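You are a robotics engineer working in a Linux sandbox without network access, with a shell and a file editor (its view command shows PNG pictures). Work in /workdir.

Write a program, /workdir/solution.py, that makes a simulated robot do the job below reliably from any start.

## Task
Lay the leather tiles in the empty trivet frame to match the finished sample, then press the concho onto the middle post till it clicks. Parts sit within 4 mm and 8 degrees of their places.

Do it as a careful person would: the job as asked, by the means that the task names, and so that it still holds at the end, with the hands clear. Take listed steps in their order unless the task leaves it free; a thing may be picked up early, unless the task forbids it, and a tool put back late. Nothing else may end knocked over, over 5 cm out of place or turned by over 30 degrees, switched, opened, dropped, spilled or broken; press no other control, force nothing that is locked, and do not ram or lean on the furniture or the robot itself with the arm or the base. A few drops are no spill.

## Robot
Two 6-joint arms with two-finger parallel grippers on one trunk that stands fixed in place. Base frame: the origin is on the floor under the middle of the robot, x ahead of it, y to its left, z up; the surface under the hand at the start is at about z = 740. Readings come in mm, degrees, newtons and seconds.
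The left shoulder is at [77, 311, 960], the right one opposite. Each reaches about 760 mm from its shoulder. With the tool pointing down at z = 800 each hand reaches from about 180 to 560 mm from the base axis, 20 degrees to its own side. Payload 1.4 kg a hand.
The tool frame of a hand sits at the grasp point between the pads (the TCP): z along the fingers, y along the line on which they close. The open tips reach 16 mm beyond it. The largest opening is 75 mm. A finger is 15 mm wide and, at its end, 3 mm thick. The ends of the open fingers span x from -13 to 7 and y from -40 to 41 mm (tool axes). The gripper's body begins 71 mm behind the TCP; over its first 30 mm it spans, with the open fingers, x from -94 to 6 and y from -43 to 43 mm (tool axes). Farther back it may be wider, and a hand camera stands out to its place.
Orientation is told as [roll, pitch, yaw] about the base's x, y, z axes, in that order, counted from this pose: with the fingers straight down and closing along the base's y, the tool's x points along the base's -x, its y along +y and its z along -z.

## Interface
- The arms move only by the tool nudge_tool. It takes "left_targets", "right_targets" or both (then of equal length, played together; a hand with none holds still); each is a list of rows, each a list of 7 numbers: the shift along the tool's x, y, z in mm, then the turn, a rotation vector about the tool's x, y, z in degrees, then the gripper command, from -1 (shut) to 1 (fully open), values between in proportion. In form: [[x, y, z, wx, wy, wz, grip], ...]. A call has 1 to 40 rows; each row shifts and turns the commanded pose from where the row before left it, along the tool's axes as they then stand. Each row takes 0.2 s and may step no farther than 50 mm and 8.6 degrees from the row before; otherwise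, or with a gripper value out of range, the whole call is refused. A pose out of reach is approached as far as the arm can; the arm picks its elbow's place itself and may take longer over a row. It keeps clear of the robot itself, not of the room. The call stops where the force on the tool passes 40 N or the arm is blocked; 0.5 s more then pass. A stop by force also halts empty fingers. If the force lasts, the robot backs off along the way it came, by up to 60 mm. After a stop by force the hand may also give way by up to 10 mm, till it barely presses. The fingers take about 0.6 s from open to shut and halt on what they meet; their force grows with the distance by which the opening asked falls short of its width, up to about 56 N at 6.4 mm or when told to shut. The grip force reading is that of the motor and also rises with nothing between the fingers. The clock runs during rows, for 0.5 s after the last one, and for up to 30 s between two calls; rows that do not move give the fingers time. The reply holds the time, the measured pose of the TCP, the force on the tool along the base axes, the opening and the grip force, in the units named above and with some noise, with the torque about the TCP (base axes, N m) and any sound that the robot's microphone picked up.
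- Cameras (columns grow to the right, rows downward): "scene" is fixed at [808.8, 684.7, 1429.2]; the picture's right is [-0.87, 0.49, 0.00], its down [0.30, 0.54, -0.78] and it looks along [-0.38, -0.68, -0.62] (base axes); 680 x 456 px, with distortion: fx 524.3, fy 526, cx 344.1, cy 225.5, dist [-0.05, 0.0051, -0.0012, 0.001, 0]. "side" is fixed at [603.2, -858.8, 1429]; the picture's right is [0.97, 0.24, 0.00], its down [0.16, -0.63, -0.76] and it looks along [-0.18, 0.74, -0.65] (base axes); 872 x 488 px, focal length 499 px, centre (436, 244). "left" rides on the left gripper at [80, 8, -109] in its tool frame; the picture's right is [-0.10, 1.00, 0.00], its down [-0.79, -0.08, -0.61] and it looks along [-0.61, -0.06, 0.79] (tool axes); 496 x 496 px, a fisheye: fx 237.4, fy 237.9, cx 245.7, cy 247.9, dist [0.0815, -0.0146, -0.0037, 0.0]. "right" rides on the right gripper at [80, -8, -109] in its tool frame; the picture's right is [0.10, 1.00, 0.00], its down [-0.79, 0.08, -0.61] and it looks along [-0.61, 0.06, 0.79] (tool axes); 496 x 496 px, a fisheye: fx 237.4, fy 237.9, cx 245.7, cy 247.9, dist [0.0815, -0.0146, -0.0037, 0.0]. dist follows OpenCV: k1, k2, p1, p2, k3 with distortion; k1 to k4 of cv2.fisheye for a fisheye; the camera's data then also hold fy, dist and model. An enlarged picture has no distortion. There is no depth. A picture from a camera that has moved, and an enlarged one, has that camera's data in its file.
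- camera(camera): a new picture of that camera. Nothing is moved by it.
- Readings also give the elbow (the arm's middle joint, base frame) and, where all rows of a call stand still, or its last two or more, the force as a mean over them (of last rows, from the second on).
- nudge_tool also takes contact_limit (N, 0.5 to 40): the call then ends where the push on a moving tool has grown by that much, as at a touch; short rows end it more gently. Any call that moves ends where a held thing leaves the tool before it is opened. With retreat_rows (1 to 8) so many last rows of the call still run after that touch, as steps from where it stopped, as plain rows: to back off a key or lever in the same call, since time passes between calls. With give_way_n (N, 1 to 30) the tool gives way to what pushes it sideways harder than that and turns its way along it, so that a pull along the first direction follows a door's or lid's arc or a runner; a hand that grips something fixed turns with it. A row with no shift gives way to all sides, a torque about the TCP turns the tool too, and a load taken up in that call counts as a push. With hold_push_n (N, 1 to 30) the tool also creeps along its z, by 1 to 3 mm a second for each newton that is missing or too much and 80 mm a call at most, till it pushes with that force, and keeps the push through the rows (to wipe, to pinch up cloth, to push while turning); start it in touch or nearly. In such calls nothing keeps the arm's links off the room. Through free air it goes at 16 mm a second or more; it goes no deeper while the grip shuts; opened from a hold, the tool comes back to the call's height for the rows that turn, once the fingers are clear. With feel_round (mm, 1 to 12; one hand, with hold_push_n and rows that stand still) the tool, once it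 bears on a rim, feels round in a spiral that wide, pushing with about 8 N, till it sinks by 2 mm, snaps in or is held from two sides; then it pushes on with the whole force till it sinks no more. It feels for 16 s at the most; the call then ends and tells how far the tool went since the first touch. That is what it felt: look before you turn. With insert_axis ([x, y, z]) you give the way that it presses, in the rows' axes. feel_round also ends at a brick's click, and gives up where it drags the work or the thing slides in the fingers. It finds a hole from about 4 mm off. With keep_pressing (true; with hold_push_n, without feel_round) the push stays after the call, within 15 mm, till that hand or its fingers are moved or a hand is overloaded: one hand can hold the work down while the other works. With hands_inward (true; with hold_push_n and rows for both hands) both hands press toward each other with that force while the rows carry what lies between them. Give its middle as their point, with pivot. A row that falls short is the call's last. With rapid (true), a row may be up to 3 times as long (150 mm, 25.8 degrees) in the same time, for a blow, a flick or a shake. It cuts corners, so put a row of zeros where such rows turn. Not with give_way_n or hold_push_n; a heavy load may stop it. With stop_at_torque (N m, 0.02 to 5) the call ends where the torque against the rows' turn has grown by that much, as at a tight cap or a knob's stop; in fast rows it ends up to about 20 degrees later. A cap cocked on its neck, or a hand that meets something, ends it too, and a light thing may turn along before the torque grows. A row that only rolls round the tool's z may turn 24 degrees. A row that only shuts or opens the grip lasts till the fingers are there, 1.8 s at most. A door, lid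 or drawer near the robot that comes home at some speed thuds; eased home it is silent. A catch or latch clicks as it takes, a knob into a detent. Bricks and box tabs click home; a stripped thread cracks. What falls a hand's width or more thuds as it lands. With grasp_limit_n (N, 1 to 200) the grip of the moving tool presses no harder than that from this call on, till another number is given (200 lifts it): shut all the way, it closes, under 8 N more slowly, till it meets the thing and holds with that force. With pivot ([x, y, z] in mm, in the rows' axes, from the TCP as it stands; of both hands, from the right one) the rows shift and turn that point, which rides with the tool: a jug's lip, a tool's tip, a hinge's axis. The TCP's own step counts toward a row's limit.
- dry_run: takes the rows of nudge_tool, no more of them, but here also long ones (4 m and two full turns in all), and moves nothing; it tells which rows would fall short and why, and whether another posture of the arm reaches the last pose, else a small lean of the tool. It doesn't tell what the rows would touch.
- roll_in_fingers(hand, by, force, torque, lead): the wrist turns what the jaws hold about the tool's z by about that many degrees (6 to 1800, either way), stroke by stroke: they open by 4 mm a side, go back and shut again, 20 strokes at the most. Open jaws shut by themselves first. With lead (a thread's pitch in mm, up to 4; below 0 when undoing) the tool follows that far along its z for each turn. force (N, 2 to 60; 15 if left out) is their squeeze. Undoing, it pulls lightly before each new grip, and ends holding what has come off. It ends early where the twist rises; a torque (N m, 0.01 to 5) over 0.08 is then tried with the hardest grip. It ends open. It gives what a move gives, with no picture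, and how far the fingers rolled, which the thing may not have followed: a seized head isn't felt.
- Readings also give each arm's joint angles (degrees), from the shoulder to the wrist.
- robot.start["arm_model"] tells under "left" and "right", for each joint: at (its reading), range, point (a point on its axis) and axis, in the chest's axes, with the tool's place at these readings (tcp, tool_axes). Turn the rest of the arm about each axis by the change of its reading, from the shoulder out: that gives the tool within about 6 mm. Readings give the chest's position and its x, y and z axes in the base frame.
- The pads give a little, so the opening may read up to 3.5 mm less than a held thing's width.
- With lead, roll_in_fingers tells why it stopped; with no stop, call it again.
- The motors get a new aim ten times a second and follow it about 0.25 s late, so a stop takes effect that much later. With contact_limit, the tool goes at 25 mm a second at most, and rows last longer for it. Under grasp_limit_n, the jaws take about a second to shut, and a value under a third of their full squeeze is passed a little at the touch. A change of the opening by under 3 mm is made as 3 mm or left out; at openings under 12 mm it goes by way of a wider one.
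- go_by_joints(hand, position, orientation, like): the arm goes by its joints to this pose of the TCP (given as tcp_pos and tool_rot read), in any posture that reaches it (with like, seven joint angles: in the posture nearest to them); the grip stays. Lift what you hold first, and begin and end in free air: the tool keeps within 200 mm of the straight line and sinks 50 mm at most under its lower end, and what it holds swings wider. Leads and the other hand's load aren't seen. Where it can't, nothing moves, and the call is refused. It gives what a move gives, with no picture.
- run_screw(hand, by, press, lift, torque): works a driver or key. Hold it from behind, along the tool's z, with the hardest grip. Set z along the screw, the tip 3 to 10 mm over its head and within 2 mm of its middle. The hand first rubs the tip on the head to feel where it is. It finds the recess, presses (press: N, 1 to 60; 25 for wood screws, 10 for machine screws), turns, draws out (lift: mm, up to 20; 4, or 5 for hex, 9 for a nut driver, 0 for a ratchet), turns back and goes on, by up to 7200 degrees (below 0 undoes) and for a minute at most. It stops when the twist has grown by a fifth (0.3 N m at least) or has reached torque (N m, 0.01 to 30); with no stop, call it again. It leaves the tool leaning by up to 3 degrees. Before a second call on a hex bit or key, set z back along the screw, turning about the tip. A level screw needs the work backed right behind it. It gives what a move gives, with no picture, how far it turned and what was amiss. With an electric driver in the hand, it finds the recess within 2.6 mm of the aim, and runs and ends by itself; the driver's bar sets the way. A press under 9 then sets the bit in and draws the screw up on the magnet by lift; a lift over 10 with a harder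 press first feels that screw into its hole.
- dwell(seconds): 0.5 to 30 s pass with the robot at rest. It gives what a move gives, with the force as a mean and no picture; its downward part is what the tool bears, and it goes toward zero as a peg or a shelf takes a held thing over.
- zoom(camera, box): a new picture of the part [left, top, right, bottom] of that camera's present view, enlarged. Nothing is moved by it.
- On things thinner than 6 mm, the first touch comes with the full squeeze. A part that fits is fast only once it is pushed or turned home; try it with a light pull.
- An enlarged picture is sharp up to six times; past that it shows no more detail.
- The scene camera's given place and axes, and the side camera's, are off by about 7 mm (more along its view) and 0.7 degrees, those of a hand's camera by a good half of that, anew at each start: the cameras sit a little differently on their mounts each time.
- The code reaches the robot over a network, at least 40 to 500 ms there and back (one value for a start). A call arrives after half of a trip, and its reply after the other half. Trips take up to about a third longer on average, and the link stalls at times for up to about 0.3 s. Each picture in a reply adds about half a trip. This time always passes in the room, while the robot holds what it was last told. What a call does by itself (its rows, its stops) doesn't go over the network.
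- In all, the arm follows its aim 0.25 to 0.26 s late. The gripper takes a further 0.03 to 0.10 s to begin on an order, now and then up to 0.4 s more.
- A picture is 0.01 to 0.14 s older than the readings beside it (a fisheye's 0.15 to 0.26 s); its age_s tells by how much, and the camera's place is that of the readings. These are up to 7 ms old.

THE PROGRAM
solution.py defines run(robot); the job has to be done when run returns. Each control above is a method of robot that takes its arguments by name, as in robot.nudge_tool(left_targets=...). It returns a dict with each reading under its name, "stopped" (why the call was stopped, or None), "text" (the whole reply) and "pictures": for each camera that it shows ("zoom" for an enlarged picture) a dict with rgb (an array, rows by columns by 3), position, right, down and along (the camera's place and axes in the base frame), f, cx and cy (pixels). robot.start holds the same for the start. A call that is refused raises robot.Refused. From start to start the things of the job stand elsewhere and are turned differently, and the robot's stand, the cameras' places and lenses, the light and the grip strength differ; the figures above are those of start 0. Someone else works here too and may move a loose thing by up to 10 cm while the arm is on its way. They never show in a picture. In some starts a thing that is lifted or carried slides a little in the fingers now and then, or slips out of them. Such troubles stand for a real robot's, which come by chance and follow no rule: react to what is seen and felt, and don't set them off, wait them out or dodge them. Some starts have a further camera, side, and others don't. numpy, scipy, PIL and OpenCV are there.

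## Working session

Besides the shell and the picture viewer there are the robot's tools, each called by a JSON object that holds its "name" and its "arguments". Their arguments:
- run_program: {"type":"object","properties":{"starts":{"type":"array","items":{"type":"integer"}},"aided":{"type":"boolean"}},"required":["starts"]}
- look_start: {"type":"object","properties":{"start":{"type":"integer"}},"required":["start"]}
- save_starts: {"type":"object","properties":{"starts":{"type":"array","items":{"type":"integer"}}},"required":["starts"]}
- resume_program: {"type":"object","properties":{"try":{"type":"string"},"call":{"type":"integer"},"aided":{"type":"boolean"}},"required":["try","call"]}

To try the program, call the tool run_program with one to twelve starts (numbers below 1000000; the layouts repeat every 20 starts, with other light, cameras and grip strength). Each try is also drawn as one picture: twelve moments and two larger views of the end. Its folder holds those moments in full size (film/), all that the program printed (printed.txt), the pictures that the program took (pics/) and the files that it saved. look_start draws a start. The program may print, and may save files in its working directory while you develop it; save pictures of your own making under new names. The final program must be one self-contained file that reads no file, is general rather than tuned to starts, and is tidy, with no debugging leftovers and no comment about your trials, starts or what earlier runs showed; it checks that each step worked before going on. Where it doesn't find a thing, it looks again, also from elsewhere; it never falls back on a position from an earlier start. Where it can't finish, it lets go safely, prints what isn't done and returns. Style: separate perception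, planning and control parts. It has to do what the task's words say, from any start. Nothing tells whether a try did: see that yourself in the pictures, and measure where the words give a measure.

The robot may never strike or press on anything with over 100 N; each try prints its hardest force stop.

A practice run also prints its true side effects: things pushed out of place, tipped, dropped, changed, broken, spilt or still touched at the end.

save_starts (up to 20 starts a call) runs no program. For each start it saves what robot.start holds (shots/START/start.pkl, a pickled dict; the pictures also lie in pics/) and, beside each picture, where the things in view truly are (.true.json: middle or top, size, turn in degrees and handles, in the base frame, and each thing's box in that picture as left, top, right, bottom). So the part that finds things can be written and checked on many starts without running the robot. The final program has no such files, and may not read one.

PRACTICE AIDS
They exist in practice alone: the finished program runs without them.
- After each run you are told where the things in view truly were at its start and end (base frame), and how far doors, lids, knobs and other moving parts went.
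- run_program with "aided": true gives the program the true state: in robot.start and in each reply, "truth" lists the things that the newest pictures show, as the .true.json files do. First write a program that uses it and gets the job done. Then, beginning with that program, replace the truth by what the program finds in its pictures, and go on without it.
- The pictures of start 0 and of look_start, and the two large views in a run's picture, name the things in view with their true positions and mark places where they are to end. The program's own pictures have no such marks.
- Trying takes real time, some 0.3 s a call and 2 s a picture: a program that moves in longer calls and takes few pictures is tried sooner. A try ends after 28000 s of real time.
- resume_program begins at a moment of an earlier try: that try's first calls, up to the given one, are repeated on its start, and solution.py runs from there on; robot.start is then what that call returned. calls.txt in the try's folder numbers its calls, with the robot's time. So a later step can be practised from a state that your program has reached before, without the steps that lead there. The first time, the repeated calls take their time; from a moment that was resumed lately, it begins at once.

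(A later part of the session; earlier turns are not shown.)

```bash
cd /workdir && cat src/40_planning.py
```

```text
# ======================================================================================
# Planning
# ======================================================================================

HOVER = 25.0                # a pose is looked at and approached from this far above it
PINCH = 4.1                 # the fingertips take a part this far below its top
SPARE_OPENING = 14.0        # the fingers come down this much wider than what they take
RELEASE_OPENING = 6.0       # and let go by opening this much
ENTRY_GAP = 2.6             # a tile comes down this far from its neighbours, then slides home
PITCHES = (-38, -30, -22, -15, 0, 10, 20, 30, 38, 45)
TUMBLE_FROM, TUMBLE_TO = -38, 51     # the pitches between which a tile is stood on its end
LEAST_SLACK, EASY_SLACK = 2.5, 7.0
VIEW_DISTANCE = 290.0
ROBOT = [(pose(turn([0, 90, 0]), (167, 0, 830)), square(1) * [34, 500], 0),     # its plate
         (shift(60, 300), 48 * WAYS, 1000), (shift(60, -300), 48 * WAYS, 1000)]  # the arms' feet
CROSSING = 230.0            # no hand goes farther than this onto the other one's side


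def is_near(part, place, distance, angle):
    miss = between(place.pose, part.pose_near(place.pose))
    return part.is_like(place) and np.hypot(*miss[:2]) < distance and abs(miss[5]) < angle


@dataclass(eq=False)
class Frame:
    pose: np.ndarray


class Bench:
    """What is known of the things on the table."""

    def __init__(self):
        self.loose = []         # tiles that are still to be laid, in the base frame
        self.slots = pattern()
        self.laid = {}          # for each filled slot its tile, in the frame's axes
        self.frame = self.sample = None
        self.concho = None      # where it lies, in the base frame
        self.seat = Part(CONCHO, shift(z=CONCHO_SEAT))
        self.spots = []         # places on the board that a tile was taken from
        self.leeway = 0.0       # how much of the safe distance from the robot is given up

    def open_slots(self):
        return [slot for slot in self.slots if slot not in self.laid]

    def is_on_sample(self, place):
        return (self.sample is not None
                and np.abs((inverse(self.sample) @ place)[:2, 3]).max() < FIELD + 10)

    def is_on_frame(self, place, margin=0.0):
        return (self.frame is not None
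                and np.abs((inverse(self.frame.pose) @ place)[:2, 3]).max() < RIM_OUTER + margin)

    def is_laid(self, tile):
        """Whether a tile, given in the base frame, is one of those known to lie in the frame."""
        return any(laid.is_like(tile) and apart(self.frame.pose @ laid.pose, tile.pose) < 9
                   and tile.pose[2, 3] < self.frame.pose[2, 3] + 7 for laid in self.laid.values())

    def slot_of(self, tile):
        """The slot that a tile, given in the frame's axes, lies flat in, if any."""
        if not -6.0 < tile.pose[2, 3] < 2.5 or tilt_of(tile.pose) > 3.5:
            return None
        return next((slot for slot in self.slots if is_near(tile, slot, 10.0, 7.5)), None)

    def amiss(self, distance):
        """The slots whose tiles are missing, or lie farther than some distance from their places."""
        return [slot for slot in self.slots
                if slot not in self.laid or not is_near(self.laid[slot], slot, distance, 8.0)]

    def lacking(self):
        """The shapes of the open slots that have no known tile."""
        slots = self.open_slots()
        return {slot.shape for slot in slots
                if sum(map(slot.is_like, self.loose)) < sum(map(slot.is_like, slots))}

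    def overturned(self):
        return [tile for tile in self.loose if tile.colour == CORK and tile.shape in self.lacking()]

    def forget_phantoms(self):
        """Drops what was taken for an overturned tile, if no such tile is lacking."""
        self.loose = [tile for tile in self.loose if tile.colour != CORK] + self.overturned()

    def obstacles(self, without=None, margin=0.0):
        blocks = [(shift(-self.leeway) @ place, outline, top) for place, outline, top in ROBOT]
        tiles = [tile for tile in self.loose if tile is not without]
        if self.frame is not None:
            tiles += [tile.placed(self.frame.pose @ tile.pose) for tile in self.laid.values()]
            bar = square(1) * [(RIM_OUTER - RIM_INNER) / 2, RIM_OUTER]
            middle = shift((RIM_OUTER + RIM_INNER) / 2)
            blocks += [(self.frame.pose @ upright(0, 0, 0, yaw) @ middle, bar, RIM_TOP)
                       for yaw in range(0, 360, 90)]
            blocks.append((self.frame.pose, POST_RADIUS * WAYS, POST_TOP))
        if self.sample is not None:
            blocks += [(self.sample, square(SAMPLE_HALF_WIDTH), 0), (self.sample, 15 * WAYS, 15)]
        if self.concho not in (None, without):
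            blocks.append((self.concho.pose, (CONCHO_RADIUS + 4) * WAYS, 4))
        return Obstacles(blocks + [(tile.pose, tile.shape.border, 0) for tile in tiles], margin)


class Obstacles:
    """Convex prisms, each given by a pose, an outline and the height of its top."""

    def __init__(self, blocks, margin):
        self.planes = np.array([
            np.vstack([np.column_stack([at_height(WAYS), -(WAYS @ outline.T).max(1) - margin]),
                       [0, 0, 1, -top]]) @ inverse(place) for place, outline, top in blocks])

    def gap(self, points):
        return (self.planes[..., :3] @ points.T + self.planes[..., 3:]).max(1).min()


KEEP_OUT = Obstacles(ROBOT, 0)      # the robot lets no pose, as it is read, come in here


@functools.lru_cache(maxsize=None)
def hand_points(opening):
    """Points of the fingers, the gripper's body and the camera, in the tool's axes."""
    fingers = [(x, side * (opening / 2 + thickness), TIP - height)
               for height in (0, 3, 7, 12, 20, 40, 80) for side in (-1, 1)
               for thickness in (0, 3 + height / 4)
               for x in np.linspace(-min(7.5 + height / 3, 13), 7.5, 3)]
    body = [(x, y, z) for x, z in ((-94, -85), (-94, -71), (-81, -51), (-50, -71), (6, -71), (6, -85))
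            for y in (-43, -22, 0, 22, 43)]
    camera = [*itertools.product((70, 100), (-25, 0, 25), [-95]), (112, -20, -102), (112, 20, -102)]
    return np.array([*fingers, *body, *camera], float)


def underside(tile):
    return carry(tile.pose, at_height(np.vstack([tile.shape.border, [0, 0]]), -tile.shape.thickness))


@dataclass(eq=False)
class Grip:
    """The tool's pose in the axes of what it takes, its pitch, the width it takes, and its risk."""
    pose: np.ndarray
    pitch: float
    width: float
    cost: float


@functools.lru_cache(maxsize=None)
def grips_for(shape, awkward=False):
    """Pinches across a part's middle; the tool leans about the closing line to reach farther.

    For an awkward place there are also shallow pinches, askew ones and ones beside the middle.
    """
    closings = {DIAMOND: (67.5, 112.5), TRIANGLE: (0, 180)}.get(shape, (90,))
    asides, styles = (0,), [(PINCH, 0)]
    if awkward:
        asides = {DIAMOND: (0, -7, 7), SQUARE: (0, -12, 12)}.get(shape, asides)
        styles += [(3.0, 0), (2.0, 0)] + [(PINCH + 1, -7), (PINCH + 1, 7)] * (shape is not CONCHO)
    grips = []
    for closing, pitch, aside, (pinch, roll) in itertools.product(closings, PITCHES, asides, styles):
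        line, across = headings([closing, closing + 90])
        extent = shape.border @ line
        middle = line * (extent.max() + extent.min()) / 2 + aside * across
        depth = pinch - 3 * abs(np.sin(np.radians(pitch)))
        tips = pose(leaning(closing - 90, pitch) @ turn([roll, 0, 0]), (*middle, -depth))
        risk = (pitch / 8) ** 2 + abs(aside) + 12 * abs(PINCH - pinch) + 2 * abs(roll)
        grips.append(Grip(tips @ shift(z=-TIP), pitch, round(np.ptp(extent), 1), risk))
    return grips


def strain(arm, tool, opening):
    """Grows as a pose of the tool, or the hovering pose above it, nears the arm's limits."""
    joints = arm.joints_for(tool)
    slack = min(arm.ideal.slack(joints), arm.slack(shift(z=HOVER) @ tool))
    if slack < LEAST_SLACK or -tool[1, 3] * np.sign(arm.ideal.base[1]) > CROSSING:
        return np.inf
    if KEEP_OUT.gap(carry(arm.ideal.forward(joints), hand_points(opening))) < 4:
        return np.inf
    return 40 / slack + 8 * max(EASY_SLACK - slack, 0)


def sight_lines(arm, tool, points):
    """Points on the way from the camera to some points."""
    camera = (tool @ arm.mount)[:3, 3]
    return np.vstack(np.linspace(points, camera, 12)[2:-1])


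def grasp_cost(arm, tool, opening, points, obstacles):
    """The cost of a grasp: it has to be in reach and clear, with some points in the camera's view."""
    cost = strain(arm, tool, opening)
    if cost == np.inf or obstacles.gap(sight_lines(arm, tool, points)) < -9:
        return np.inf
    hand = carry(tool, hand_points(opening))
    gap = obstacles.gap(np.vstack([hand, hand + [0, 0, HOVER]]))
    return cost + 20 / gap if gap > 1 else np.inf


def pick_cost(arm, tile, grip, obstacles):
    """The cost of taking a tile with a grip, and which of its alike poses to take it by."""
    corners = carry(tile.pose, at_height(tile.shape.loop))
    return min(((grasp_cost(arm, place @ grip.pose, grip.width + SPARE_OPENING, corners, obstacles),
                 place) for place in tile.symmetries()), key=lambda option: option[0])


def put_cost(arm, target, hold, opening, obstacles):
    """The cost of bringing a held tile to a target, and which of its alike poses to aim at."""
    options = [(np.inf, target.pose)]
    for place in target.symmetries():
        tool = place @ inverse(hold)
        cost = strain(arm, tool, opening + RELEASE_OPENING)
        if cost < np.inf and obstacles.gap(carry(shift(z=8) @ tool, hand_points(opening))) > 0:
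            touching = obstacles.gap(carry(tool, hand_points(opening + RELEASE_OPENING))) < 2
            options.append((cost + 4 * touching, place))
    return min(options, key=lambda option: option[0])


def tumble(shape, grip, spot):
    """The tool's ways to roll a held tile over its end onto a spot, and to topple it if it stands."""
    tips, downward = carry(grip.pose, [0, 0, TIP]), grip.pose[:2, 0]
    length = ((shape.border - tips[:2]) @ downward).max() / np.linalg.norm(downward)
    roll = [(TUMBLE_TO, length + 6, length + 8)]
    for lean in range(0, 56, 4):
        back, up = length * headings([90 - lean])[0]
        roll.append((TUMBLE_TO - lean / 5, length - back - 3 - lean / 8, up - 3))
    sweep = [(15, 55, 60), (15, 55, 19), (15, -25, 19)]
    return [[spot @ pose(leaning(0, pitch), (x, 0, z)) @ shift(z=-TIP) for pitch, x, z in way]
            for way in (roll, sweep)]


@dataclass
class Move:
    """A part to take, by which arm and grip, and its slot, its spot on the board, or its tumble."""
    cost: float
    arm: TrueArm = None
    part: Part = None
    place: np.ndarray = None
    grip: Grip = None
    slot: Part = None
    spot: Part = None
    ways: list = None


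def cheapest(moves):
    return min(moves, key=lambda move: move.cost, default=Move(np.inf))


class Planner:
    """Chooses the next move for the bench as it stands, shunning grips that have failed."""

    def __init__(self, arms, bench, failures):
        self.arms, self.bench, self.failures = arms, bench, failures
        self.obstacles = functools.lru_cache(maxsize=None)(bench.obstacles)
        self.picks = functools.lru_cache(maxsize=None)(self.picks)
        self.slot_cost = functools.lru_cache(maxsize=None)(self.slot_cost)

    def picks(self, part, origin):
        """The ways to take a part that is, or was before, the origin, the best first."""
        moves = []
        for awkward in (self.bench.is_on_frame(part.pose, 30), True):
            for arm, grip in itertools.product(self.arms, grips_for(part.shape, awkward)):
                cost, place = pick_cost(arm, part, grip, self.obstacles(origin))
                cost += grip.cost + 6 * self.failures[arm, grip]
                if cost < np.inf:
                    moves.append(Move(cost, arm, part, place, grip))
            if awkward or part is not origin or cheapest(moves).cost < 40:
                break
        return sorted(moves, key=lambda move: move.cost)

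    def slot_cost(self, arm, slot, grip, without):
        target = slot.placed(self.bench.frame.pose @ slot.pose)
        return put_cost(arm, target, inverse(grip.pose), grip.width, self.obstacles(without))[0]

    def direct(self, part, slot, origin=None):
        origin = origin or part
        without = origin if self.bench.is_on_frame(origin.pose, 30) else None
        return cheapest(
            replace(move, slot=slot, cost=move.cost + self.slot_cost(move.arm, slot, move.grip, without))
            for move in self.picks(part, origin)[:24])

    def free_spots(self, part, origin=None):
        """The part laid on the board in all ways that keep it well clear of other things."""
        spots = [part.placed(upright(*spot[:2, 3], BOARD + part.shape.thickness, yaw))
                 for spot in self.bench.spots for yaw in range(0, part.shape.symmetry, 30)]
        return [spot for spot in spots if self.obstacles(origin).gap(underside(spot)) > 12]

    def relay(self, part, next_move):
        """The move to a spot on the board from which a part can best go on by some next move."""
        moves = []
        for spot in self.free_spots(part, part) if self.picks(part, part) else ():
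            onward = min(next_move(spot).cost, 200 + abs(spot.pose[1, 3]))
            for move in self.picks(part, part)[:8]:
                cost, _ = put_cost(move.arm, spot, inverse(move.grip.pose), move.grip.width,
                                   self.obstacles(part))
                moves.append(replace(move, spot=spot, cost=move.cost + cost + onward))
        return cheapest(moves)

    def detour(self, part, slot):
        return self.relay(part, lambda spot: self.direct(spot, slot, part))

    def turn_over(self, tile):
        """The move that turns a tile face up, or that takes it to where it can be turned."""
        def steep_picks(part):
            return [move for move in self.picks(part, tile) if move.grip.pitch == TUMBLE_FROM]

        moves, obstacles = [], self.obstacles(tile)
        spots = [upright(*spot[:2, 3], BOARD, yaw) for spot in self.bench.spots
                 for yaw in range(0, 360, 30) if obstacles.gap(carry(spot, [[0, 0, -9]])) > 45]
        for move, spot in itertools.product(steep_picks(tile)[:3], spots):
            ways = tumble(tile.shape, move.grip, spot)
            ends = [way[end] for way in ways for end in (1, -1)]
            if min(obstacles.gap(carry(tool, hand_points(move.grip.width))) for tool in ends) > 5:
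                cost = max(strain(move.arm, tool, FULL_OPENING) for tool in ends)
                cost += apart(spot, self.bench.frame.pose) / 20
                moves.append(replace(move, ways=ways, cost=move.cost + cost))
        if cheapest(moves).cost < np.inf:
            return cheapest(moves)
        return self.relay(tile, lambda spot: cheapest(steep_picks(spot)))

    def spot_for(self, arm, held, width):
        """The best spot on the board to get rid of a held part, or None."""
        spots = self.free_spots(held)
        costs = [put_cost(arm, spot, held.pose, width, self.obstacles(None))[0]
                 + apart(spot.pose, self.bench.frame.pose) / 30 for spot in spots]
        return spots[np.argmin(costs)] if min(costs, default=np.inf) < np.inf else None

    def tile_move(self):
        """Overturned tiles and strays on the frame go first, then the star, then the tiles about it."""
        for move in map(self.turn_over, self.bench.overturned()):
            if move.cost < np.inf:
                return move
        tiles, slots = self.bench.loose, self.bench.open_slots()
        strays = [self.bench.is_on_frame(tile.pose, 20) for tile in tiles]
        moves = [[self.direct(tile, slot) if tile.is_like(slot) else None for slot in slots]
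                 for tile in tiles]
        costs = np.full((len(tiles), len(slots)), 1e4)
        for row, column in np.ndindex(costs.shape):
            if moves[row][column]:
                way = apart(tiles[row].pose, self.bench.frame.pose @ slots[column].pose)
                costs[row, column] = min(moves[row][column].cost, 500) + strays[row] * way / 4
        pairs = [(not strays[row], slots[column].shape is not DIAMOND,
                  moves[row][column].cost == np.inf, column, row)
                 for row, column in zip(*linear_sum_assignment(costs)) if moves[row][column]]
        star_open = any(slot.shape is DIAMOND for slot in slots)
        for _, outer, indirect, column, row in sorted(pairs):
            if outer and star_open and not strays[row]:
                break
            aside = indirect or outer and star_open
            move = self.detour(tiles[row], slots[column]) if aside else moves[row][column]
            if move.cost < np.inf:
                return move
        return Move(np.inf)

    def touch(self, point):
        """The arm, and the pose of its tool, that best set the shut fingertips on a point."""
        options = []
        for arm, yaw, pitch in itertools.product(self.arms, range(-60, 61, 30), PITCHES):
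            tips = shift(z=3 * abs(np.sin(np.radians(pitch)))) @ pose(leaning(yaw, pitch), point)
            tool = tips @ shift(z=-TIP)
            if self.obstacles(None).gap(carry(shift(z=6) @ tool, hand_points(0))) > 0:
                options.append((strain(arm, tool, 0) + (pitch / 8) ** 2, arm, tool))
        return min(options, key=lambda option: option[0], default=(np.inf, None, None))

    def way_out(self, tile):
        """The shift that takes a tile which cannot be gripped to its slot, or else into the open."""
        for slot in filter(tile.is_like, self.bench.open_slots()):
            way = (self.bench.frame.pose @ slot.pose - tile.pose)[:2, 3]
            if np.hypot(*way) < 20:
                return way
        outline = np.vstack(np.linspace(tile.shape.outline, np.roll(tile.shape.outline, 1, 0), 8))
        edge, obstacles = carry(tile.pose, at_height(outline, 2 - tile.shape.thickness)), self.obstacles(tile)

        def room(way):
            gaps = [obstacles.gap(edge + [*way * part, 0]) for part in np.linspace(0, 1, 9)]
            return min(gaps[-1], 15) - np.hypot(*way) / 20 + 10 * min(min(gaps) - min(gaps[0], 1), 0)

        return max(np.vstack([length * WAYS for length in (12, 25, 40, 60)]), key=room)

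    def concho_move(self):
        move = self.direct(self.bench.concho, self.bench.seat)
        return move if move.cost < np.inf else self.detour(self.bench.concho, self.bench.seat)


def entry_for(target, neighbours):
    """The pose nearest to a target at which a tile passes its neighbours and the post freely."""
    steps = np.arange(-12, 12.1, 0.25)
    offsets = np.array(list(itertools.product(steps, steps)))
    own = (carry(target.pose, at_height(target.shape.border))[:, :2] @ WAYS.T).max(0)
    outlines = [POST_RADIUS * WAYS] + [carry(tile.pose, at_height(tile.shape.border))[:, :2]
                                       for tile in neighbours]
    gaps = np.min([((outline @ WAYS.T).min(0) - own - offsets @ WAYS.T).max(1)
                   for outline in outlines], axis=0)
    cost = np.hypot(*offsets.T) + 10 * np.maximum(ENTRY_GAP - gaps, 0)
    return shift(*offsets[cost.argmin()]) @ target.pose


def release_height(tool, opening, obstacles):
    """How far above a pose the tool has to stay so that its opening fingers touch nothing."""
    points = np.vstack([hand_points(opening), hand_points(opening + RELEASE_OPENING)])
    for rise in np.arange(0, 9, 0.25):
        if obstacles.gap(carry(shift(z=rise) @ tool, points)) > 0.8:
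            break
    return rise


def viewpoint(arm, point, obstacles, distance=VIEW_DISTANCE, swing=0.0):
    """The most upright pose of the tool from which its camera sees a point clear of the fingers."""
    x, y = np.asarray(point[:2]) - arm.ideal.base
    for pitch in (0, 8, 16, 24, 32, 40, 48):
        for side in (0, -40, 40):
            rotation = leaning(np.degrees(np.arctan2(y, x)) + swing + side, pitch)
            sight = arm.mount[:3, 3] + distance * turn([0, -11, 0])[:, 2]
            tool = pose(rotation, point - rotation @ sight)
            if arm.slack(tool) > 6 and obstacles.gap(carry(tool, hand_points(FULL_OPENING))) > 15:
                return tool
    return None


def line(start, goal, step):
    """Poses on the straight way from one pose to another, at most a step apart."""
    way = between(start, goal)
    count = int(max(np.linalg.norm(way[:3]) / step, np.linalg.norm(way[3:]) / 5)) + 1
    return [start @ motion(way * part) for part in np.arange(1, count + 1) / count]


def arc(arm, start, goal):
    """Poses on the way on which all joints turn evenly."""
    first, last = arm.joints_for(start), arm.joints_for(goal)
    count = int(max(np.abs(last - first).max() / 4, apart(start, goal) / 25)) + 1
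    return [arm.tool(joints) for joints in np.linspace(first, last, count + 1)[1:]]


def raised(arm, tool, height):
    """A pose lifted by some height, and drawn toward the arm's base as far as its reach needs."""
    inward = arm.ideal.base - tool[:2, 3]
    for back in range(0, 101, 5):
        lifted = shift(*inward * back / np.linalg.norm(inward), height) @ tool
        if arm.slack(lifted) > LEAST_SLACK:
            return lifted
    return tool


def route(arm, start, goal, points, obstacles):
    """The lowest way from one pose to another on which the points stay well above all things."""
    best = (-np.inf, None)
    for level in (25, 40, 60, 90, 130, 180):
        ends = [raised(arm, end, max(LOOSE_TOP + level - carry(end, points)[:, 2].min(), 0))
                for end in (start, goal)]
        across = arc(arm, *ends)
        swept = np.vstack([carry(tool, points) for tool in across])
        gap = min(obstacles.gap(swept), swept[:, 2].min() - LOOSE_TOP)
        if gap > best[0]:
            best = (gap, line(start, ends[0], 12) + across + line(ends[1], goal, 10))
        if gap > 14:
            break
    return best[1]
```

```bash
cd /workdir && sed -n 1,420p src/50_control.py
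```

```text
# ======================================================================================
# Control
# ======================================================================================

TILE_GRIP, CONCHO_GRIP = 20.0, 200.0     # limits of the squeeze, in newtons
HINGE_GRIP = 2.0                         # held so lightly, a tile can swivel in the fingers
HARDEST_PRESS = 27.0
DRAG_DEPTH = 3.0                         # aimed this far into a tile, the fingers can draw it along
TOLERANCE = 4.0                          # how far a tile may be off
NEAT, IN_THE_WAY = 2.5, 3.3              # from so far off it is put right: in the end, and at once
MOST_ROWS = 40
FAILED_FITS = (ValueError, IndexError, cv2.error)     # what an unexpected picture can raise


class Setback(Exception):
    """A step didn't work out, and has to be planned anew."""


class Hand:
    """Moves one arm to poses of its true tool, and takes pictures with its camera."""

    def __init__(self, robot, side):
        self.robot, self.side = robot, side
        self.arm = TrueArm(robot.start, side)
        self.lens = Picture(robot.start['pictures'][side], None)
        self.outward = 1 if side == 'left' else -1
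        self.opening = FULL_OPENING
        self.lag = np.zeros(6)      # by this much the command has to lead the reading
        self.parked = False
        self.held = None            # the part in the fingers, in the tool's axes
        self.take_in(robot.start)
        self.aim = self.read

    def take_in(self, reply):
        self.reply, self.read = reply, read_pose(reply, self.side)
        self.joints = self.arm.ideal.solve(self.read)
        if self.joints is None:
            self.joints = np.array(reply[self.side + '_joint angles'])[JOINTS]

    @property
    def tool(self):
        return self.arm.tool(self.joints)

    @property
    def width(self):
        return self.reply[self.side + '_gripper_width']

    @property
    def upward_force(self):
        return self.reply[self.side + '_contact_force'][2]

    def aim_for(self, tool):
        joints = self.arm.joints_for(tool)
        if joints is None:
            raise Setback('a pose is out of reach')
        due = self.arm.ideal.forward(joints)
        return pose(turn(self.lag[3:]) @ due[:3, :3], due[:3, 3] + self.lag[:3])

    def send(self, aims, still, **options):
        """Commands poses as they are read, and then some rows at rest."""
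        steps = []
        for start, goal in zip([self.aim, *aims], aims):
            way = between(start, goal)
            if np.linalg.norm(way[:3]) > 48 or np.linalg.norm(way[3:]) > 8.3:
                steps += line(start, goal, 40)
            else:
                steps.append(goal)
        steps += [steps[-1] if steps else self.aim] * still
        grip = 2 * self.opening / FULL_OPENING - 1
        self.parked = False
        for first in range(0, len(steps), MOST_ROWS):
            part = steps[first:first + MOST_ROWS]
            rows = [[*between(a, b).tolist(), grip] for a, b in zip([self.aim, *part], part)]
            self.take_in(self.robot.nudge_tool(**{self.side + '_targets': rows}, **options))
            self.aim = part[-1]
            if self.reply['stopped']:
                self.aim = self.read
                raise Setback(f'the {self.side} hand stopped: {self.reply["stopped"]}')
            if any('out of reach' in key for key in self.reply):
                self.aim = self.read
                raise Setback(f'the {self.side} hand fell short')

    def follow(self, tools, trust):
        """Goes through poses; trust tells how far the lag that it ends with is to be believed."""
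        self.send([self.aim_for(tool) for tool in tools], still=1)
        lag = np.concatenate([(self.aim - self.read)[:3, 3],
                              turn_of(self.aim[:3, :3] @ self.read[:3, :3].T)])
        self.lag += trust * (lag - self.lag)

    def move(self, goal, step=4.0, trust=0.6):
        self.follow(line(self.tool, goal, step), trust)

    def travel(self, goal, obstacles):
        if self.arm.slack(goal) < 0:
            raise Setback('a pose is out of reach')
        points = hand_points(self.opening)
        if self.held is not None:
            points = np.vstack([hand_points(round(self.width)), underside(self.held)])
        self.follow(route(self.arm, self.tool, goal, points, obstacles), 1.0)

    def set_opening(self, opening, rows=2, squeeze=TILE_GRIP):
        self.opening = min(opening, FULL_OPENING)
        self.send([], rows, grasp_limit_n=squeeze)

    def push(self, down, aside=(0, 0)):
        """Shifts the command by a little; on touching, the soft arm turns that into force."""
        self.send(line(self.aim, shift(*aside, -down) @ self.aim, 1.5), still=1)

    def picture(self, reply):
        data, = reply['pictures'].values()
        return Picture(data, self.arm.camera(self.joints), self.joints)

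    def look_about(self):
        return self.picture(self.robot.camera(camera=self.side))

    def look_at(self, point, radius):
        """An enlarged picture of what lies within some radius of a point."""
        local = carry(inverse(self.arm.camera(self.joints)), point)
        half = np.clip(self.lens.focal[0] * np.arctan(radius / np.linalg.norm(local)), 41, 150)
        middle = np.clip(self.lens.pixels(local), self.lens.centre - 215 + half,
                         self.lens.centre + 215 - half)
        return self.zoom(middle, half)

    def zoom(self, middle, half):
        box = [round(value) + sign * round(half) for sign in (-1, 1) for value in middle]
        return self.picture(self.robot.zoom(camera=self.side, box=box))

    def look_at_fingertips(self):
        tips = [[0, side * FULL_OPENING / 2, TIP / 2] for side in (-1, 1)]
        return [self.zoom(middle, 41)
                for middle in self.lens.pixels(carry(inverse(self.arm.given_mount), tips))]


class Pair:
    """Moves both hands about, one at a time."""

    def __init__(self, robot, bench):
        self.hands = [Hand(robot, side) for side in ('left', 'right')]
        self.arms = [hand.arm for hand in self.hands]
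        self.bench = bench

    def hand_of(self, arm):
        return self.hands[self.arms.index(arm)]

    def park(self, hand):
        if not hand.parked:
            hand.travel(pose(leaning(0, 0), (230, 500 * hand.outward, 1000)), self.bench.obstacles())
            hand.parked = True

    def bring(self, hand, goal):
        """Takes one hand to a pose, with the other one out of its way."""
        for other in self.hands:
            if other is not hand:
                self.park(other)
        hand.travel(goal, self.bench.obstacles())

    def view(self, point, hands=None, **options):
        """Brings a hand to where it sees a point. Returns that hand, or None."""
        for hand in hands or sorted(self.hands, key=lambda hand: hand.parked * 60
                                    - hand.outward * point[1]):
            tool = viewpoint(hand.arm, point, self.bench.obstacles(), **options)
            if tool is not None:
                self.bring(hand, tool)
                if hand.opening < FULL_OPENING:
                    hand.set_opening(FULL_OPENING)
                return hand
        return None


class Scout:
    """Looks for things with the hands' cameras, and keeps the bench up to date."""

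    def __init__(self, pair, bench):
        self.pair, self.bench = pair, bench
        self.sightings = []
        self.glints = []        # scores and places of what may be the concho
        self.surveys = 0

    def remember(self, hand, picture, thing, height):
        seen = inverse(picture.pose) @ thing.pose
        self.sightings.append(Sighting(hand.arm, picture.joints, seen, thing, height))

    def recalibrate(self):
        calibrate(self.pair.arms, self.sightings)
        for sighting in self.sightings:
            sighting.thing.pose = sighting.place()

    def find_fingertips(self, hand):
        """Measures where the camera sits on the hand, from the fingertips before several grounds."""
        pictures = []
        for x, y in ((300, 330), (380, 260), (460, 330), (380, 400), (330, 200), (450, 200)):
            self.pair.view((x, y * hand.outward, LOOSE_TOP), [hand])
            pictures.append(hand.look_at_fingertips())
            rays = [find_fingertip(row, inward) for row, inward in zip(zip(*pictures), (1, -1))]
            if len(pictures) > 1 and all(ray is not None for ray in rays):
                hand.arm.set_tip_mount(mount_from_fingertips(hand.arm.given_mount, np.array(rays)))
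                return
        raise Setback(f'the {hand.side} fingertips are not seen')

    # ---- loose tiles ----

    def note_tiles(self, hand, picture, tiles):
        """Enters the tiles of a picture in the list of loose ones. Returns their entries."""
        bench, noted = self.bench, []
        for tile in tiles:
            if bench.is_on_sample(tile.pose) or bench.is_laid(tile):
                continue
            for known in [known for known in bench.loose if known not in noted
                          and known.is_like(tile) and apart(known.pose, tile.pose) < 30]:
                place = tile.pose_near(known.pose)
                if abs(between(known.pose, place)[5]) < 10 and tile not in bench.loose:
                    known.pose, tile = place, known
                else:
                    bench.loose.remove(known)
            if tile not in bench.loose:
                bench.loose.append(tile)
            level = tilt_of(tile.pose) < 5 and not bench.is_on_frame(tile.pose, 30)
            sure = tile.quality > 0.75 and tile.colour != CORK
            self.remember(hand, picture, tile, LOOSE_TOP if level and sure else None)
            noted.append(tile)
        return noted

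    def look_over(self, point, hands=None, lost=()):
        """Notes what lies on a patch of the table; tiles of the lost shapes may lie face down."""
        hand = self.pair.view(point, hands)
        if hand is None:
            return
        picture = hand.look_at(point, 125)
        tiles = find_tiles(find_stitches(picture, shift(*point), 160), picture.pose, LOOSE_TOP)
        for tile in find_overturned(picture, shift(*point), 160, lost):
            if not any(apart(tile.pose, other.pose) < 10 for other in tiles):
                rise = FRAME_RISE * self.bench.is_on_frame(tile.pose)
                tiles.append(settled(tile, picture.pose, LOOSE_TOP + rise))
        self.note_tiles(hand, picture, tiles)
        self.glints.append(spot_concho(picture, shift(*point[:2], CONCHO_TOP), 160))

    def look_for(self, place):
        self.look_over(np.array([max(place[0, 3], 230), place[1, 3], LOOSE_TOP]),
                       lost=self.bench.lacking())

    def survey(self, lost=()):
        """Looks over the whole table afresh, patch by patch, each time from other places."""
        dx, dy = ((0, 0), (-60, 70), (50, -60))[self.surveys % 3]
        self.surveys += 1
        self.bench.loose = []
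        for hand in self.pair.hands:
            for row, y in enumerate((510, 340, 170, 0)):
                for x in (270, 410, 550, 690)[::-1 if row % 2 else 1]:
                    self.look_over(np.array([x + dx, (y + dy) * hand.outward, LOOSE_TOP]), [hand], lost)
                self.recalibrate()

    def search_about(self, place, done):
        """Looks round a place where something was lost, until it has turned up."""
        for dx, dy in ((0, 0), (-80, 80), (80, 80), (80, -80), (-80, -80)):
            if not done():
                self.look_for(shift(dx, dy) @ place)

    def see_again(self, hand, part, place):
        """Looks at a part that the hand is about to take. Returns its pose."""
        bench = self.bench
        if part.shape is CONCHO:
            bench.concho = None
            part.pose = self.see_concho(hand, place).pose
            bench.concho = part
            if apart(part.pose, place) > 15:
                raise Setback('the concho has moved')
            return part.pose
        on_frame = bench.is_on_frame(place)
        picture = hand.look_at(place[:3, 3], 100 if on_frame else 75)
        stitches = find_stitches(picture, place, 130 if on_frame else 100)
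        tiles = find_tiles(stitches, picture.pose, place[2, 3])
        if part.colour == CORK:
            tiles += find_overturned(picture, place, 45, [part.shape], 0.01)
        elif not any(tile.is_like(part) and apart(tile.pose, place) < 15 for tile in tiles):
            with contextlib.suppress(Setback):
                tiles.append(self.see_part(hand, picture, part.shape, place))
        if part not in self.note_tiles(hand, picture, tiles) or apart(part.pose, place) > 15:
            if part in bench.loose and apart(part.pose, place) < 15:
                bench.loose.remove(part)
            raise Setback(f'the {part.shape.name} has moved')
        if on_frame:
            self.see_frame(hand, picture, stitches, [])
        return part.pose_near(place)

    # ---- the frame and the sample ----

    def measure_frame(self, guess, hands=None):
        """Looks at all of the frame from above. Returns the hand, the picture and its stitches."""
        bench = self.bench
        for swing in (0, 35, -35):
            hand = self.pair.view(guess[:3, 3], hands, swing=swing)
            if hand is None:
                continue
            picture = hand.look_at(guess[:3, 3], 135)
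            stitches = find_stitches(picture, guess, RIM_OUTER + 45)
            fit = search_frame(picture, guess, stitches, list(bench.laid.values()), bench.loose, 6.0)
            if np.sort(fit.sides)[1] > 20 and fit.sides.min() + fit.stitches / 30 > 8:
                bench.frame = bench.frame or Frame(fit.pose)
                self.take_frame(hand, picture, fit)
                return hand, picture, stitches
        return None

    def find_frame(self, hands=None):
        """Spots the frame in a wide picture, and then measures it."""
        for x, y in ((330, 0), (300, 120), (300, -120), (450, 100), (450, -100)):
            hand = self.pair.view((x, y, LOOSE_TOP), hands, distance=320)
            score, guess = spot_frame(hand.look_about()) if hand else (0, None)
            if score > 0.12:
                if self.bench.frame is not None:
                    change = yaw_of(inverse(guess) @ self.bench.frame.pose)
                    guess = guess @ upright(0, 0, 0, 90 * round(change / 90))
                view = self.measure_frame(guess, [hand])
                if view is not None:
                    return view
        raise Setback('the frame is not found')

    def take_frame(self, hand, picture, fit):
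        self.bench.frame.pose = fit.pose
        for tile, place in zip(self.bench.laid.values(), fit.places):
            tile.pose = place
        self.remember(hand, picture, self.bench.frame, LOOSE_TOP + FRAME_RISE)

    def see_frame(self, hand, picture, stitches, others):
        """Measures the frame and the laid tiles anew, in a picture that shows a part of them."""
        bench = self.bench
        others = others + [tile for tile in bench.loose if apart(tile.pose, bench.frame.pose) < 170]
        fit = search_frame(picture, bench.frame.pose, stitches, list(bench.laid.values()), others)
        if min(fit.sides[::2].max(), fit.sides[1::2].max()) + fit.stitches / 5 < 20:
            raise Setback('the frame is not where it was')
        self.take_frame(hand, picture, fit)

    def see_laid(self, hand, tile):
        """Measures a tile that lies in the frame. Returns where it is, in the base frame."""
        frame = self.bench.frame
        picture = hand.look_at(carry(frame.pose, tile.pose[:3, 3]), 100)
        self.see_frame(hand, picture, find_stitches(picture, frame.pose, RIM_OUTER + 10), [])
        return carry(frame.pose, tile.pose[:3, 3])

    def inspect_frame(self):
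        """Finds out which slots are properly filled, and which tiles lie astray on the frame."""
        bench = self.bench
        view = self.measure_frame(bench.frame.pose)
        if view is None:
            bench.frame = Frame(bench.frame.pose)   # it may have moved: its sightings start anew
        hand, picture, stitches = view or self.find_frame()
        frame = bench.frame.pose
        tiles = [tile for tile in find_tiles(stitches, picture.pose, frame[2, 3])
                 if bench.is_on_frame(tile.pose, 30)]
        for slot in bench.slots:
            due = frame @ bench.laid.get(slot, slot).pose
            fit = fit_tile(slot.shape, due, picture.pose, stitches)[0]
            if fit.quality > 0.5 and not any(is_near(tile, fit, 12, 20) for tile in tiles):
                tiles.append(fit)
        laid, strays = {}, []
        for tile in tiles:
            local = tile.placed(inverse(frame) @ tile.pose)
            slot = bench.slot_of(local)
            if slot is None:
                strays.append(tile)
            else:
                laid[slot] = settled(local, inverse(frame) @ picture.pose, 0)
        for slot, tile in bench.laid.items():
            over = [stray for stray in strays if apart(stray.pose, frame @ tile.pose) < 70]
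            if over and not any(is_near(stray, tile.placed(frame @ tile.pose), 15, 25) for stray in over):
                laid.setdefault(slot, tile)
        bench.laid = laid
        bench.loose = [tile for tile in bench.loose if not bench.is_on_frame(tile.pose, 10)]
        self.note_tiles(hand, picture, strays)

    def find_sample(self):
        """Reads the star's colours from the sample, which stands raised and slanted."""
        bench = self.bench
        raised_tiles = sorted((tile for tile in bench.loose if tilt_of(tile.pose) > 7),
                              key=lambda tile: -tile.pose[2, 3])
        for tile in raised_tiles[:6]:
            group = [other for other in raised_tiles if apart(other.pose, tile.pose) < 160]
            point = np.mean([other.pose[:3, 3] for other in group], axis=0)
            hand = self.pair.view(point, distance=260)
            if hand is None:
                continue
            picture = hand.look_at(point, 120)
            stitches = find_stitches(picture, pose(tile.pose[:3, :3], point), 150)
            seen = find_tiles(stitches, picture.pose, point[2])
            sample = read_sample(stitches, picture.pose, seen + group)
            if sample is not None:
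                bench.sample, colours = sample
                for slot, colour in zip(bench.slots, colours):
                    slot.colour = colour
                bench.loose = [tile for tile in bench.loose if not bench.is_on_sample(tile.pose)]
                return
        raise Setback('the sample is not found')

    # ---- the concho ----

    def see_concho(self, hand, guess):
        """Measures the concho where it is thought to be, or else where a wider picture shows it."""
        concho = fit_concho(hand.look_at(guess[:3, 3], 30), guess, 5)
        if concho.quality < 0.8:
            _, spot = spot_concho(hand.look_at(guess[:3, 3], 60), guess, 60)
            other = fit_concho(hand.look_at(spot[:3, 3], 32), spot, 7)
            concho = max(concho, other, key=lambda fit: fit.quality)
        if concho.quality < 0.62:
            raise Setback('the concho is not where it was')
        return concho

    def find_concho(self):
        """Takes a close look at each glint, the clearest first. Returns whether it is found."""
        bench = self.bench
        glints = [glint for glint in self.glints if glint[0] > 0.1 and apart(glint[1], bench.sample) > 130]
        self.glints = []
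        for _, place in sorted(glints, key=lambda glint: -glint[0])[:5]:
            hand = self.pair.view(place[:3, 3], distance=220) if bench.concho is None else None
            if hand is None:
                continue
            if bench.is_on_frame(place):
                place = shift(z=bench.frame.pose[2, 3] + CONCHO_SEAT - place[2, 3]) @ place
            with contextlib.suppress(Setback):
                concho = self.see_concho(hand, place)
                if concho.quality > 0.7 and not bench.is_on_sample(concho.pose):
```

```bash
cd /workdir && sed -n 421,813p src/50_control.py
```

```text
                    bench.concho = concho
        return bench.concho is not None

    # ---- what a hand holds ----

    def see_part(self, hand, picture, shape, guess):
        """Measures a part near a guessed pose, in a close-up if the picture is too coarse."""
        if shape is CONCHO:
            return self.see_concho(hand, guess)
        tile = match_tile(picture, shape, guess)
        if tile.quality < 0.75:
            closer = match_tile(hand.look_at(guess[:3, 3], 48), shape, guess)
            tile = max(tile, closer, key=lambda fit: fit.quality)
        if tile.quality < 0.45:
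            raise Setback(f'the {shape.name} is not where it should be')
        return tile

    def see_held(self, hand, picture):
        """Measures how a part sits in the fingers. Returns it in the base frame."""
        held = hand.held
        if hand.width < 15:
            raise Setback(f'the {held.shape.name} has left the fingers')
        guess = hand.tool @ held.pose
        place = self.see_part(hand, picture, held.shape, guess).pose_near(guess)
        held.pose = inverse(hand.tool) @ place
        return held.placed(place)

    def see_over_frame(self, hand):
        """Measures the frame and the held part from one pose. Returns the part's pose in the frame."""
        frame = self.bench.frame
        picture = hand.look_at(carry(hand.tool, [25, 0, TIP]), 100)
        part = self.see_held(hand, picture)
        self.see_frame(hand, picture, find_stitches(picture, frame.pose, RIM_OUTER + 10), [part])
        return inverse(frame.pose) @ part.pose

    def see_released(self, hand, part):
        """Measures a part that was let go near a pose in the frame. Returns it in the frame."""
        frame = self.bench.frame
        guess = frame.pose @ part.pose
        picture = hand.look_at(guess[:3, 3], 100)
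        stitches = find_stitches(picture, frame.pose, RIM_OUTER + 10)
        part = self.see_part(hand, picture, part.shape, guess)
        self.see_frame(hand, picture, stitches, [part])
        for tile in self.bench.laid.values():
            fit = fit_tile(tile.shape, frame.pose @ tile.pose, picture.pose, stitches)[0]
            if fit.quality > 0.75 and not self.bench.slot_of(fit.placed(inverse(frame.pose) @ fit.pose)):
                raise Setback(f'a {tile.shape.name} seems out of place')
        return part.placed(inverse(frame.pose) @ part.pose)


class Job:
    """Carries the job out, move by move, and puts right what goes wrong."""

    def __init__(self, robot):
        self.troubles = (Setback, robot.Refused, *FAILED_FITS)
        self.bench = Bench()
        self.pair = Pair(robot, self.bench)
        self.scout = Scout(self.pair, self.bench)
        self.failures = collections.Counter()
        self.concho_home = False

    def planner(self):
        return Planner(self.pair.arms, self.bench, self.failures)

    # ---- taking and putting ----

    def take(self, hand, move):
        """Lowers the open fingers round a part, steering by sight, and pinches it."""
        bench, part, grip = self.bench, move.part, move.grip
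        hand.set_opening(grip.width + SPARE_OPENING)
        self.pair.bring(hand, shift(z=HOVER) @ move.place @ grip.pose)
        place = self.scout.see_again(hand, part, move.place)
        if bench.obstacles(part).gap(carry(place @ grip.pose, hand_points(hand.opening))) < 0:
            raise Setback('the fingers have no room')
        for height, tolerance in ((10, 2.0), (0, 1.2)):
            for _ in range(3):
                hand.move(shift(z=height) @ place @ grip.pose)
                place = self.scout.see_again(hand, part, place)
                miss = between(place, shift(z=-height) @ hand.tool @ inverse(grip.pose))
                if np.abs(miss[:2]).max() < 1.4 * tolerance and abs(miss[2]) < tolerance:
                    break
            if np.hypot(*miss[:2]) > 4 or abs(miss[2]) > tolerance + 0.8 or np.abs(miss[3:]).max() > 3:
                raise Setback(f'the fingers do not get to the {part.shape.name}')
        if part.shape is CONCHO:
            bench.concho = None
        else:
            bench.loose.remove(part)
            if tilt_of(place) < 3 and not bench.is_on_frame(place, 45):
                bench.spots.append(place)
        hold = inverse(hand.tool) @ place
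        hold[1, 3] = inverse(grip.pose)[1, 3]
        hand.held = part.placed(hold)
        hand.set_opening(0, rows=6)
        if not grip.width - 5 < hand.width < grip.width + 2:
            self.let_go(hand)
            raise Setback(f'the grip on the {part.shape.name} is wrong')
        if part.shape is CONCHO:
            hand.set_opening(0, rows=4, squeeze=CONCHO_GRIP)

    def let_go(self, hand):
        hand.held = None
        hand.set_opening(round(hand.width) + 1 + RELEASE_OPENING)
        hand.move(raised(hand.arm, hand.tool, HOVER), step=6)

    def aim_at(self, hand, target):
        """Of a target's alike poses, the one that the held part gets to best."""
        cost, place = put_cost(hand.arm, target, hand.held.pose, round(hand.width), self.bench.obstacles())
        if cost == np.inf:
            raise Setback(f'the place for the {target.shape.name} is out of reach')
        return place

    def steer(self, hand, goal, tolerance, tries=5, trust=0.6):
        """Brings the held part to a pose in the frame. Returns what it still misses it by."""
        for _ in range(tries):
            hand.move(self.bench.frame.pose @ goal @ inverse(hand.held.pose), trust=trust)
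            miss = between(goal, self.scout.see_over_frame(hand))
            if np.hypot(*miss[:2]) < tolerance and abs(miss[2]) < 1.2 and max(abs(miss[3:])) < 1.2:
                break
        return miss

    def sink(self, hand, goal):
        """Lowers the held part to a pose right below it, with a shove against the joints' friction."""
        miss = self.steer(hand, goal, 0, tries=1, trust=0)
        if miss[2] > 1:
            hand.push(min(miss[2], 3))
            miss = between(goal, self.scout.see_over_frame(hand))
        return miss

    def set_down(self, hand, spot):
        """Lays the held part on the board."""
        place = self.aim_at(hand, spot)
        self.pair.bring(hand, shift(z=HOVER) @ place @ inverse(hand.held.pose))
        with contextlib.suppress(Setback):
            self.scout.see_held(hand, hand.look_at(carry(hand.tool, [0, 0, TIP]), 75))
        hand.move(shift(z=6) @ place @ inverse(hand.held.pose))
        hand.move(place @ inverse(hand.held.pose), step=2, trust=0)
        self.let_go(hand)
        self.scout.look_for(place)

    def roll_over(self, hand, roll, sweep):
        """Sets the held tile on its end, and tips it over that end so that it falls face up."""
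        self.pair.bring(hand, shift(z=HOVER) @ roll[0])
        hand.set_opening(0, rows=4, squeeze=HINGE_GRIP)
        hand.move(roll[0])
        hand.follow(line(*roll[:2], 2) + roll[2:], trust=0)
        hand.held = None
        hand.set_opening(FULL_OPENING, rows=4)
        hand.move(raised(hand.arm, hand.tool, 2 * HOVER), step=6)
        hand.set_opening(1, rows=4)
        for tool in sweep:
            hand.move(tool)
        self.scout.look_for(sweep[-1])

    def put_aside(self, hand):
        """Frees a hand of whatever it may still hold."""
        if hand.opening > 0:
            return
        hand.send([], still=3)
        spot = hand.held and self.planner().spot_for(hand.arm, hand.held, round(hand.width))
        if hand.width > 10 and spot is not None:
            self.set_down(hand, spot)
        else:
            self.let_go(hand)

    # ---- the tiles ----

    def lay(self, hand, slot):
        """Lowers the held tile beside its place, slides it home over the rim and lets it sink."""
        bench, frame, held = self.bench, self.bench.frame, hand.held
        place = self.aim_at(hand, slot.placed(frame.pose @ slot.pose))
        target = slot.placed(inverse(frame.pose) @ place)
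        entry = entry_for(target, bench.laid.values())
        self.pair.bring(hand, frame.pose @ shift(z=HOVER) @ entry @ inverse(held.pose))
        self.scout.see_over_frame(hand)
        entry = entry_for(target, bench.laid.values())
        rise = release_height(frame.pose @ target.pose @ inverse(held.pose), round(hand.width),
                              bench.obstacles(margin=1.5))
        sliding = shift(z=np.clip(rise + 1.5, TILE_THICKNESS + 0.65 * RIM_TOP, TILE_THICKNESS - 1.6))
        for tolerance in (1.3, 0.7, 0.4):
            self.steer(hand, shift(z=TILE_THICKNESS + 3) @ entry, tolerance)
            if self.steer(hand, sliding @ entry, 2.5, tries=2, trust=0.4)[2] < 1.2:
                break
        else:
            raise Setback('the tile does not get between its neighbours')
        for _ in range(3):
            self.steer(hand, sliding @ target.pose, 0.8)
            miss = self.sink(hand, shift(z=rise) @ target.pose)
            if np.hypot(*miss[:2]) < 2 and miss[2] < max(1.3, 6 - rise):
                break
        else:
            raise Setback('the tile does not sink into the frame')
        self.let_go(hand)
        tile = self.scout.see_released(hand, target)
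        if bench.slot_of(tile) is not slot:
            raise Setback('the tile does not lie in its place')
        bench.laid[slot] = tile.placed(levelled(tile.pose, 0))

    def carry_out(self, move, put):
        """Makes a move. After a setback it frees the hand, and returns where that happened."""
        hand = self.pair.hand_of(move.arm)
        try:
            self.take(hand, move)
            if move.slot is not None:
                put(hand, move.slot)
            elif move.spot is not None:
                self.set_down(hand, move.spot)
            else:
                self.roll_over(hand, *move.ways)
        except self.troubles as trouble:
            print(f'{trouble}; trying again')
            self.failures[move.arm, move.grip] += 1
            scene = hand.tool
            self.put_aside(hand)
            return scene
        return None

    def lay_next_tile(self):
        """Lays one more tile, or does what that needs."""
        bench, scout = self.bench, self.scout
        bench.forget_phantoms()
        scout.recalibrate()
        planner = self.planner()
        move = planner.tile_move()
        if move.cost < np.inf:
            scene = self.carry_out(move, self.lay)
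            if not bench.open_slots() or scene is not None and bench.is_on_frame(scene, 70):
                scout.inspect_frame()
            if scene is not None:
                scout.search_about(scene, lambda: not bench.lacking() or bench.overturned())
            return
        for tile in bench.loose:
            if not planner.picks(tile, tile) and self.failures[tile] < 2:
                return self.draw_out(tile, planner.way_out(tile))
        bench.leeway = 0.0 if bench.lacking() else 10.0
        scout.survey(bench.lacking())
        scout.inspect_frame()

    def touch(self, middle, see):
        """Sets a hand's shut fingertips lightly on a tile, steering by sight. Returns that hand."""
        cost, arm, tool = self.planner().touch(middle)
        if cost == np.inf:
            raise Setback('a tile is out of reach')
        hand = self.pair.hand_of(arm)
        hand.set_opening(0, rows=6)
        self.pair.bring(hand, shift(z=HOVER) @ tool)
        for height, trust in ((4, 0.6), (-DRAG_DEPTH, 0)):
            hand.move(shift(*see(hand) - middle + [0, 0, height]) @ tool, trust=trust)
        return hand

    def lift_off(self, hand):
        hand.move(shift(z=6) @ hand.tool, trust=0)
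        self.let_go(hand)

    def draw_out(self, tile, way):
        """Draws a tile along that the fingers cannot get round."""
        self.failures[tile] += 1
        hand = self.touch(tile.pose[:3, 3], lambda hand: self.scout.see_again(hand, tile, tile.pose)[:3, 3])
        hand.push(0, way + 3 * way / np.hypot(*way))
        self.lift_off(hand)
        self.bench.loose.remove(tile)
        self.scout.inspect_frame()
        self.scout.look_for(shift(*way) @ tile.pose)

    def straighten(self, slot):
        """Draws a laid tile to its place."""
        frame, tile = self.bench.frame, self.bench.laid[slot]
        self.failures[slot] += 1
        hand = self.touch(carry(frame.pose, tile.pose[:3, 3]), lambda hand: self.scout.see_laid(hand, tile))
        for _ in range(12):
            way = (self.scout.see_laid(hand, tile) - carry(frame.pose, slot.pose[:3, 3]))[:2]
            if np.hypot(*way) < 1.2:
                break
            hand.push(0, -1.6 * way / np.hypot(*way))
        self.lift_off(hand)
        self.scout.inspect_frame()

    def work_on_tiles(self):
        """Does the next thing that the tiles need. Returns whether nothing is left to do."""
        bench = self.bench
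        for slot in bench.amiss(IN_THE_WAY if bench.open_slots() else NEAT):
            if slot in bench.laid and self.failures[slot] < (2 if bench.open_slots() else 3):
                self.straighten(slot)
                return False
        if not bench.open_slots():
            return True
        self.lay_next_tile()
        return False

    # ---- the concho ----

    def thread_on(self, hand):
        """Lowers the held concho over the post until the post is well inside it."""
        frame, seat = self.bench.frame, self.bench.seat
        if apart(hand.tool @ hand.held.pose, frame.pose) > 3:
            place = self.aim_at(hand, seat.placed(frame.pose @ seat.pose))
            self.pair.bring(hand, shift(z=HOVER) @ place @ inverse(hand.held.pose))
        place = self.scout.see_over_frame(hand)
        goal = upright(0, 0, 0, yaw_of(place))
        for _ in range(4):
            if place[2, 3] < CONCHO_CATCH + 2:
                return
            self.steer(hand, shift(z=POST_TOP + CONCHO_THICKNESS + 1.5) @ goal, 0.5)
            self.steer(hand, shift(z=POST_TOP + CONCHO_THICKNESS - 2) @ goal, 0.6, tries=3)
            caught = shift(z=CONCHO_CATCH) @ goal
            place = caught @ motion(self.sink(hand, caught))
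        if place[2, 3] > CONCHO_CATCH + 2:
            raise Setback('the concho does not go onto the post')

    def press(self, hand, seat):
        """Presses the held concho onto the post, harder and harder, until it clicks."""
        self.thread_on(hand)
        hand.held = None        # from here on it stays on the post, whatever happens
        depth, clicked = 0.0, False
        while not clicked and depth < 40 and hand.upward_force < HARDEST_PRESS:
            hand.push(2.5)
            depth += 2.5
            clicked = any(sound in hand.reply.get('heard', '') for sound in ('snap', 'click'))
        hand.push(min(3 - depth, 0))
        self.let_go(hand)
        concho = self.scout.see_released(hand, seat)
        self.bench.concho = concho.placed(self.bench.frame.pose @ concho.pose)
        highest = CONCHO_CATCH + 0.5 if clicked else CONCHO_SEAT + 0.3
        if np.hypot(*concho.pose[:2, 3]) > 2 or concho.pose[2, 3] > highest:
            raise Setback('the concho has not clicked home')
        self.concho_home = True

    def try_concho(self):
        """Has one go at the concho. Returns whether it is home."""
        bench, scout = self.bench, self.scout
        if bench.concho is None and not scout.find_concho():
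            scout.survey()
            return False
        move = self.planner().concho_move()
        if move.cost == np.inf:
            bench.concho = None
            raise Setback('the concho cannot be taken')
        scout.glints = []
        scene = self.carry_out(move, self.press)
        if scene is not None:
            scout.search_about(scene, scout.find_concho)
        return self.concho_home

    # ---- the whole job ----

    def get_bearings(self):
        """Finds the hands' fingertips and all the things of the job."""
        scout = self.scout
        for hand in self.pair.hands:
            if hand.arm.tip_mount is hand.arm.given_mount:
                scout.find_fingertips(hand)
        scout.survey()
        for hand in reversed(self.pair.hands):  # seen by both, the frame ties the arms together
            scout.find_frame([hand])
        scout.recalibrate()
        scout.find_sample()
        scout.find_concho()
        return True

    def persist(self, step, times):
        """Repeats a step until it tells that it is done."""
        for _ in range(times):
            try:
                for hand in self.pair.hands:
                    self.put_aside(hand)
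                if step():
                    return True
            except self.troubles as trouble:
                print(f'{trouble}; trying again')
            if self.scout.surveys > 8:
                break
        return False

    def withdraw(self):
        for hand in self.pair.hands:
            self.pair.park(hand)
        return True

    def undone(self):
        return ([f'a {slot.shape.name} is not in its place' for slot in self.bench.amiss(TOLERANCE)]
                + ['the concho is not pressed on'] * (not self.concho_home))

    def run(self):
        try:
            if self.persist(self.get_bearings, 3) and self.persist(self.work_on_tiles, 60):
                self.persist(self.try_concho, 8)
                self.persist(lambda: self.scout.inspect_frame() or True, 2)
        finally:
            self.persist(self.withdraw, 4)
            print('Not done: ' + '; '.join(self.undone()) if self.undone() else 'Done.')


def run(robot):
    Job(robot).run()
```

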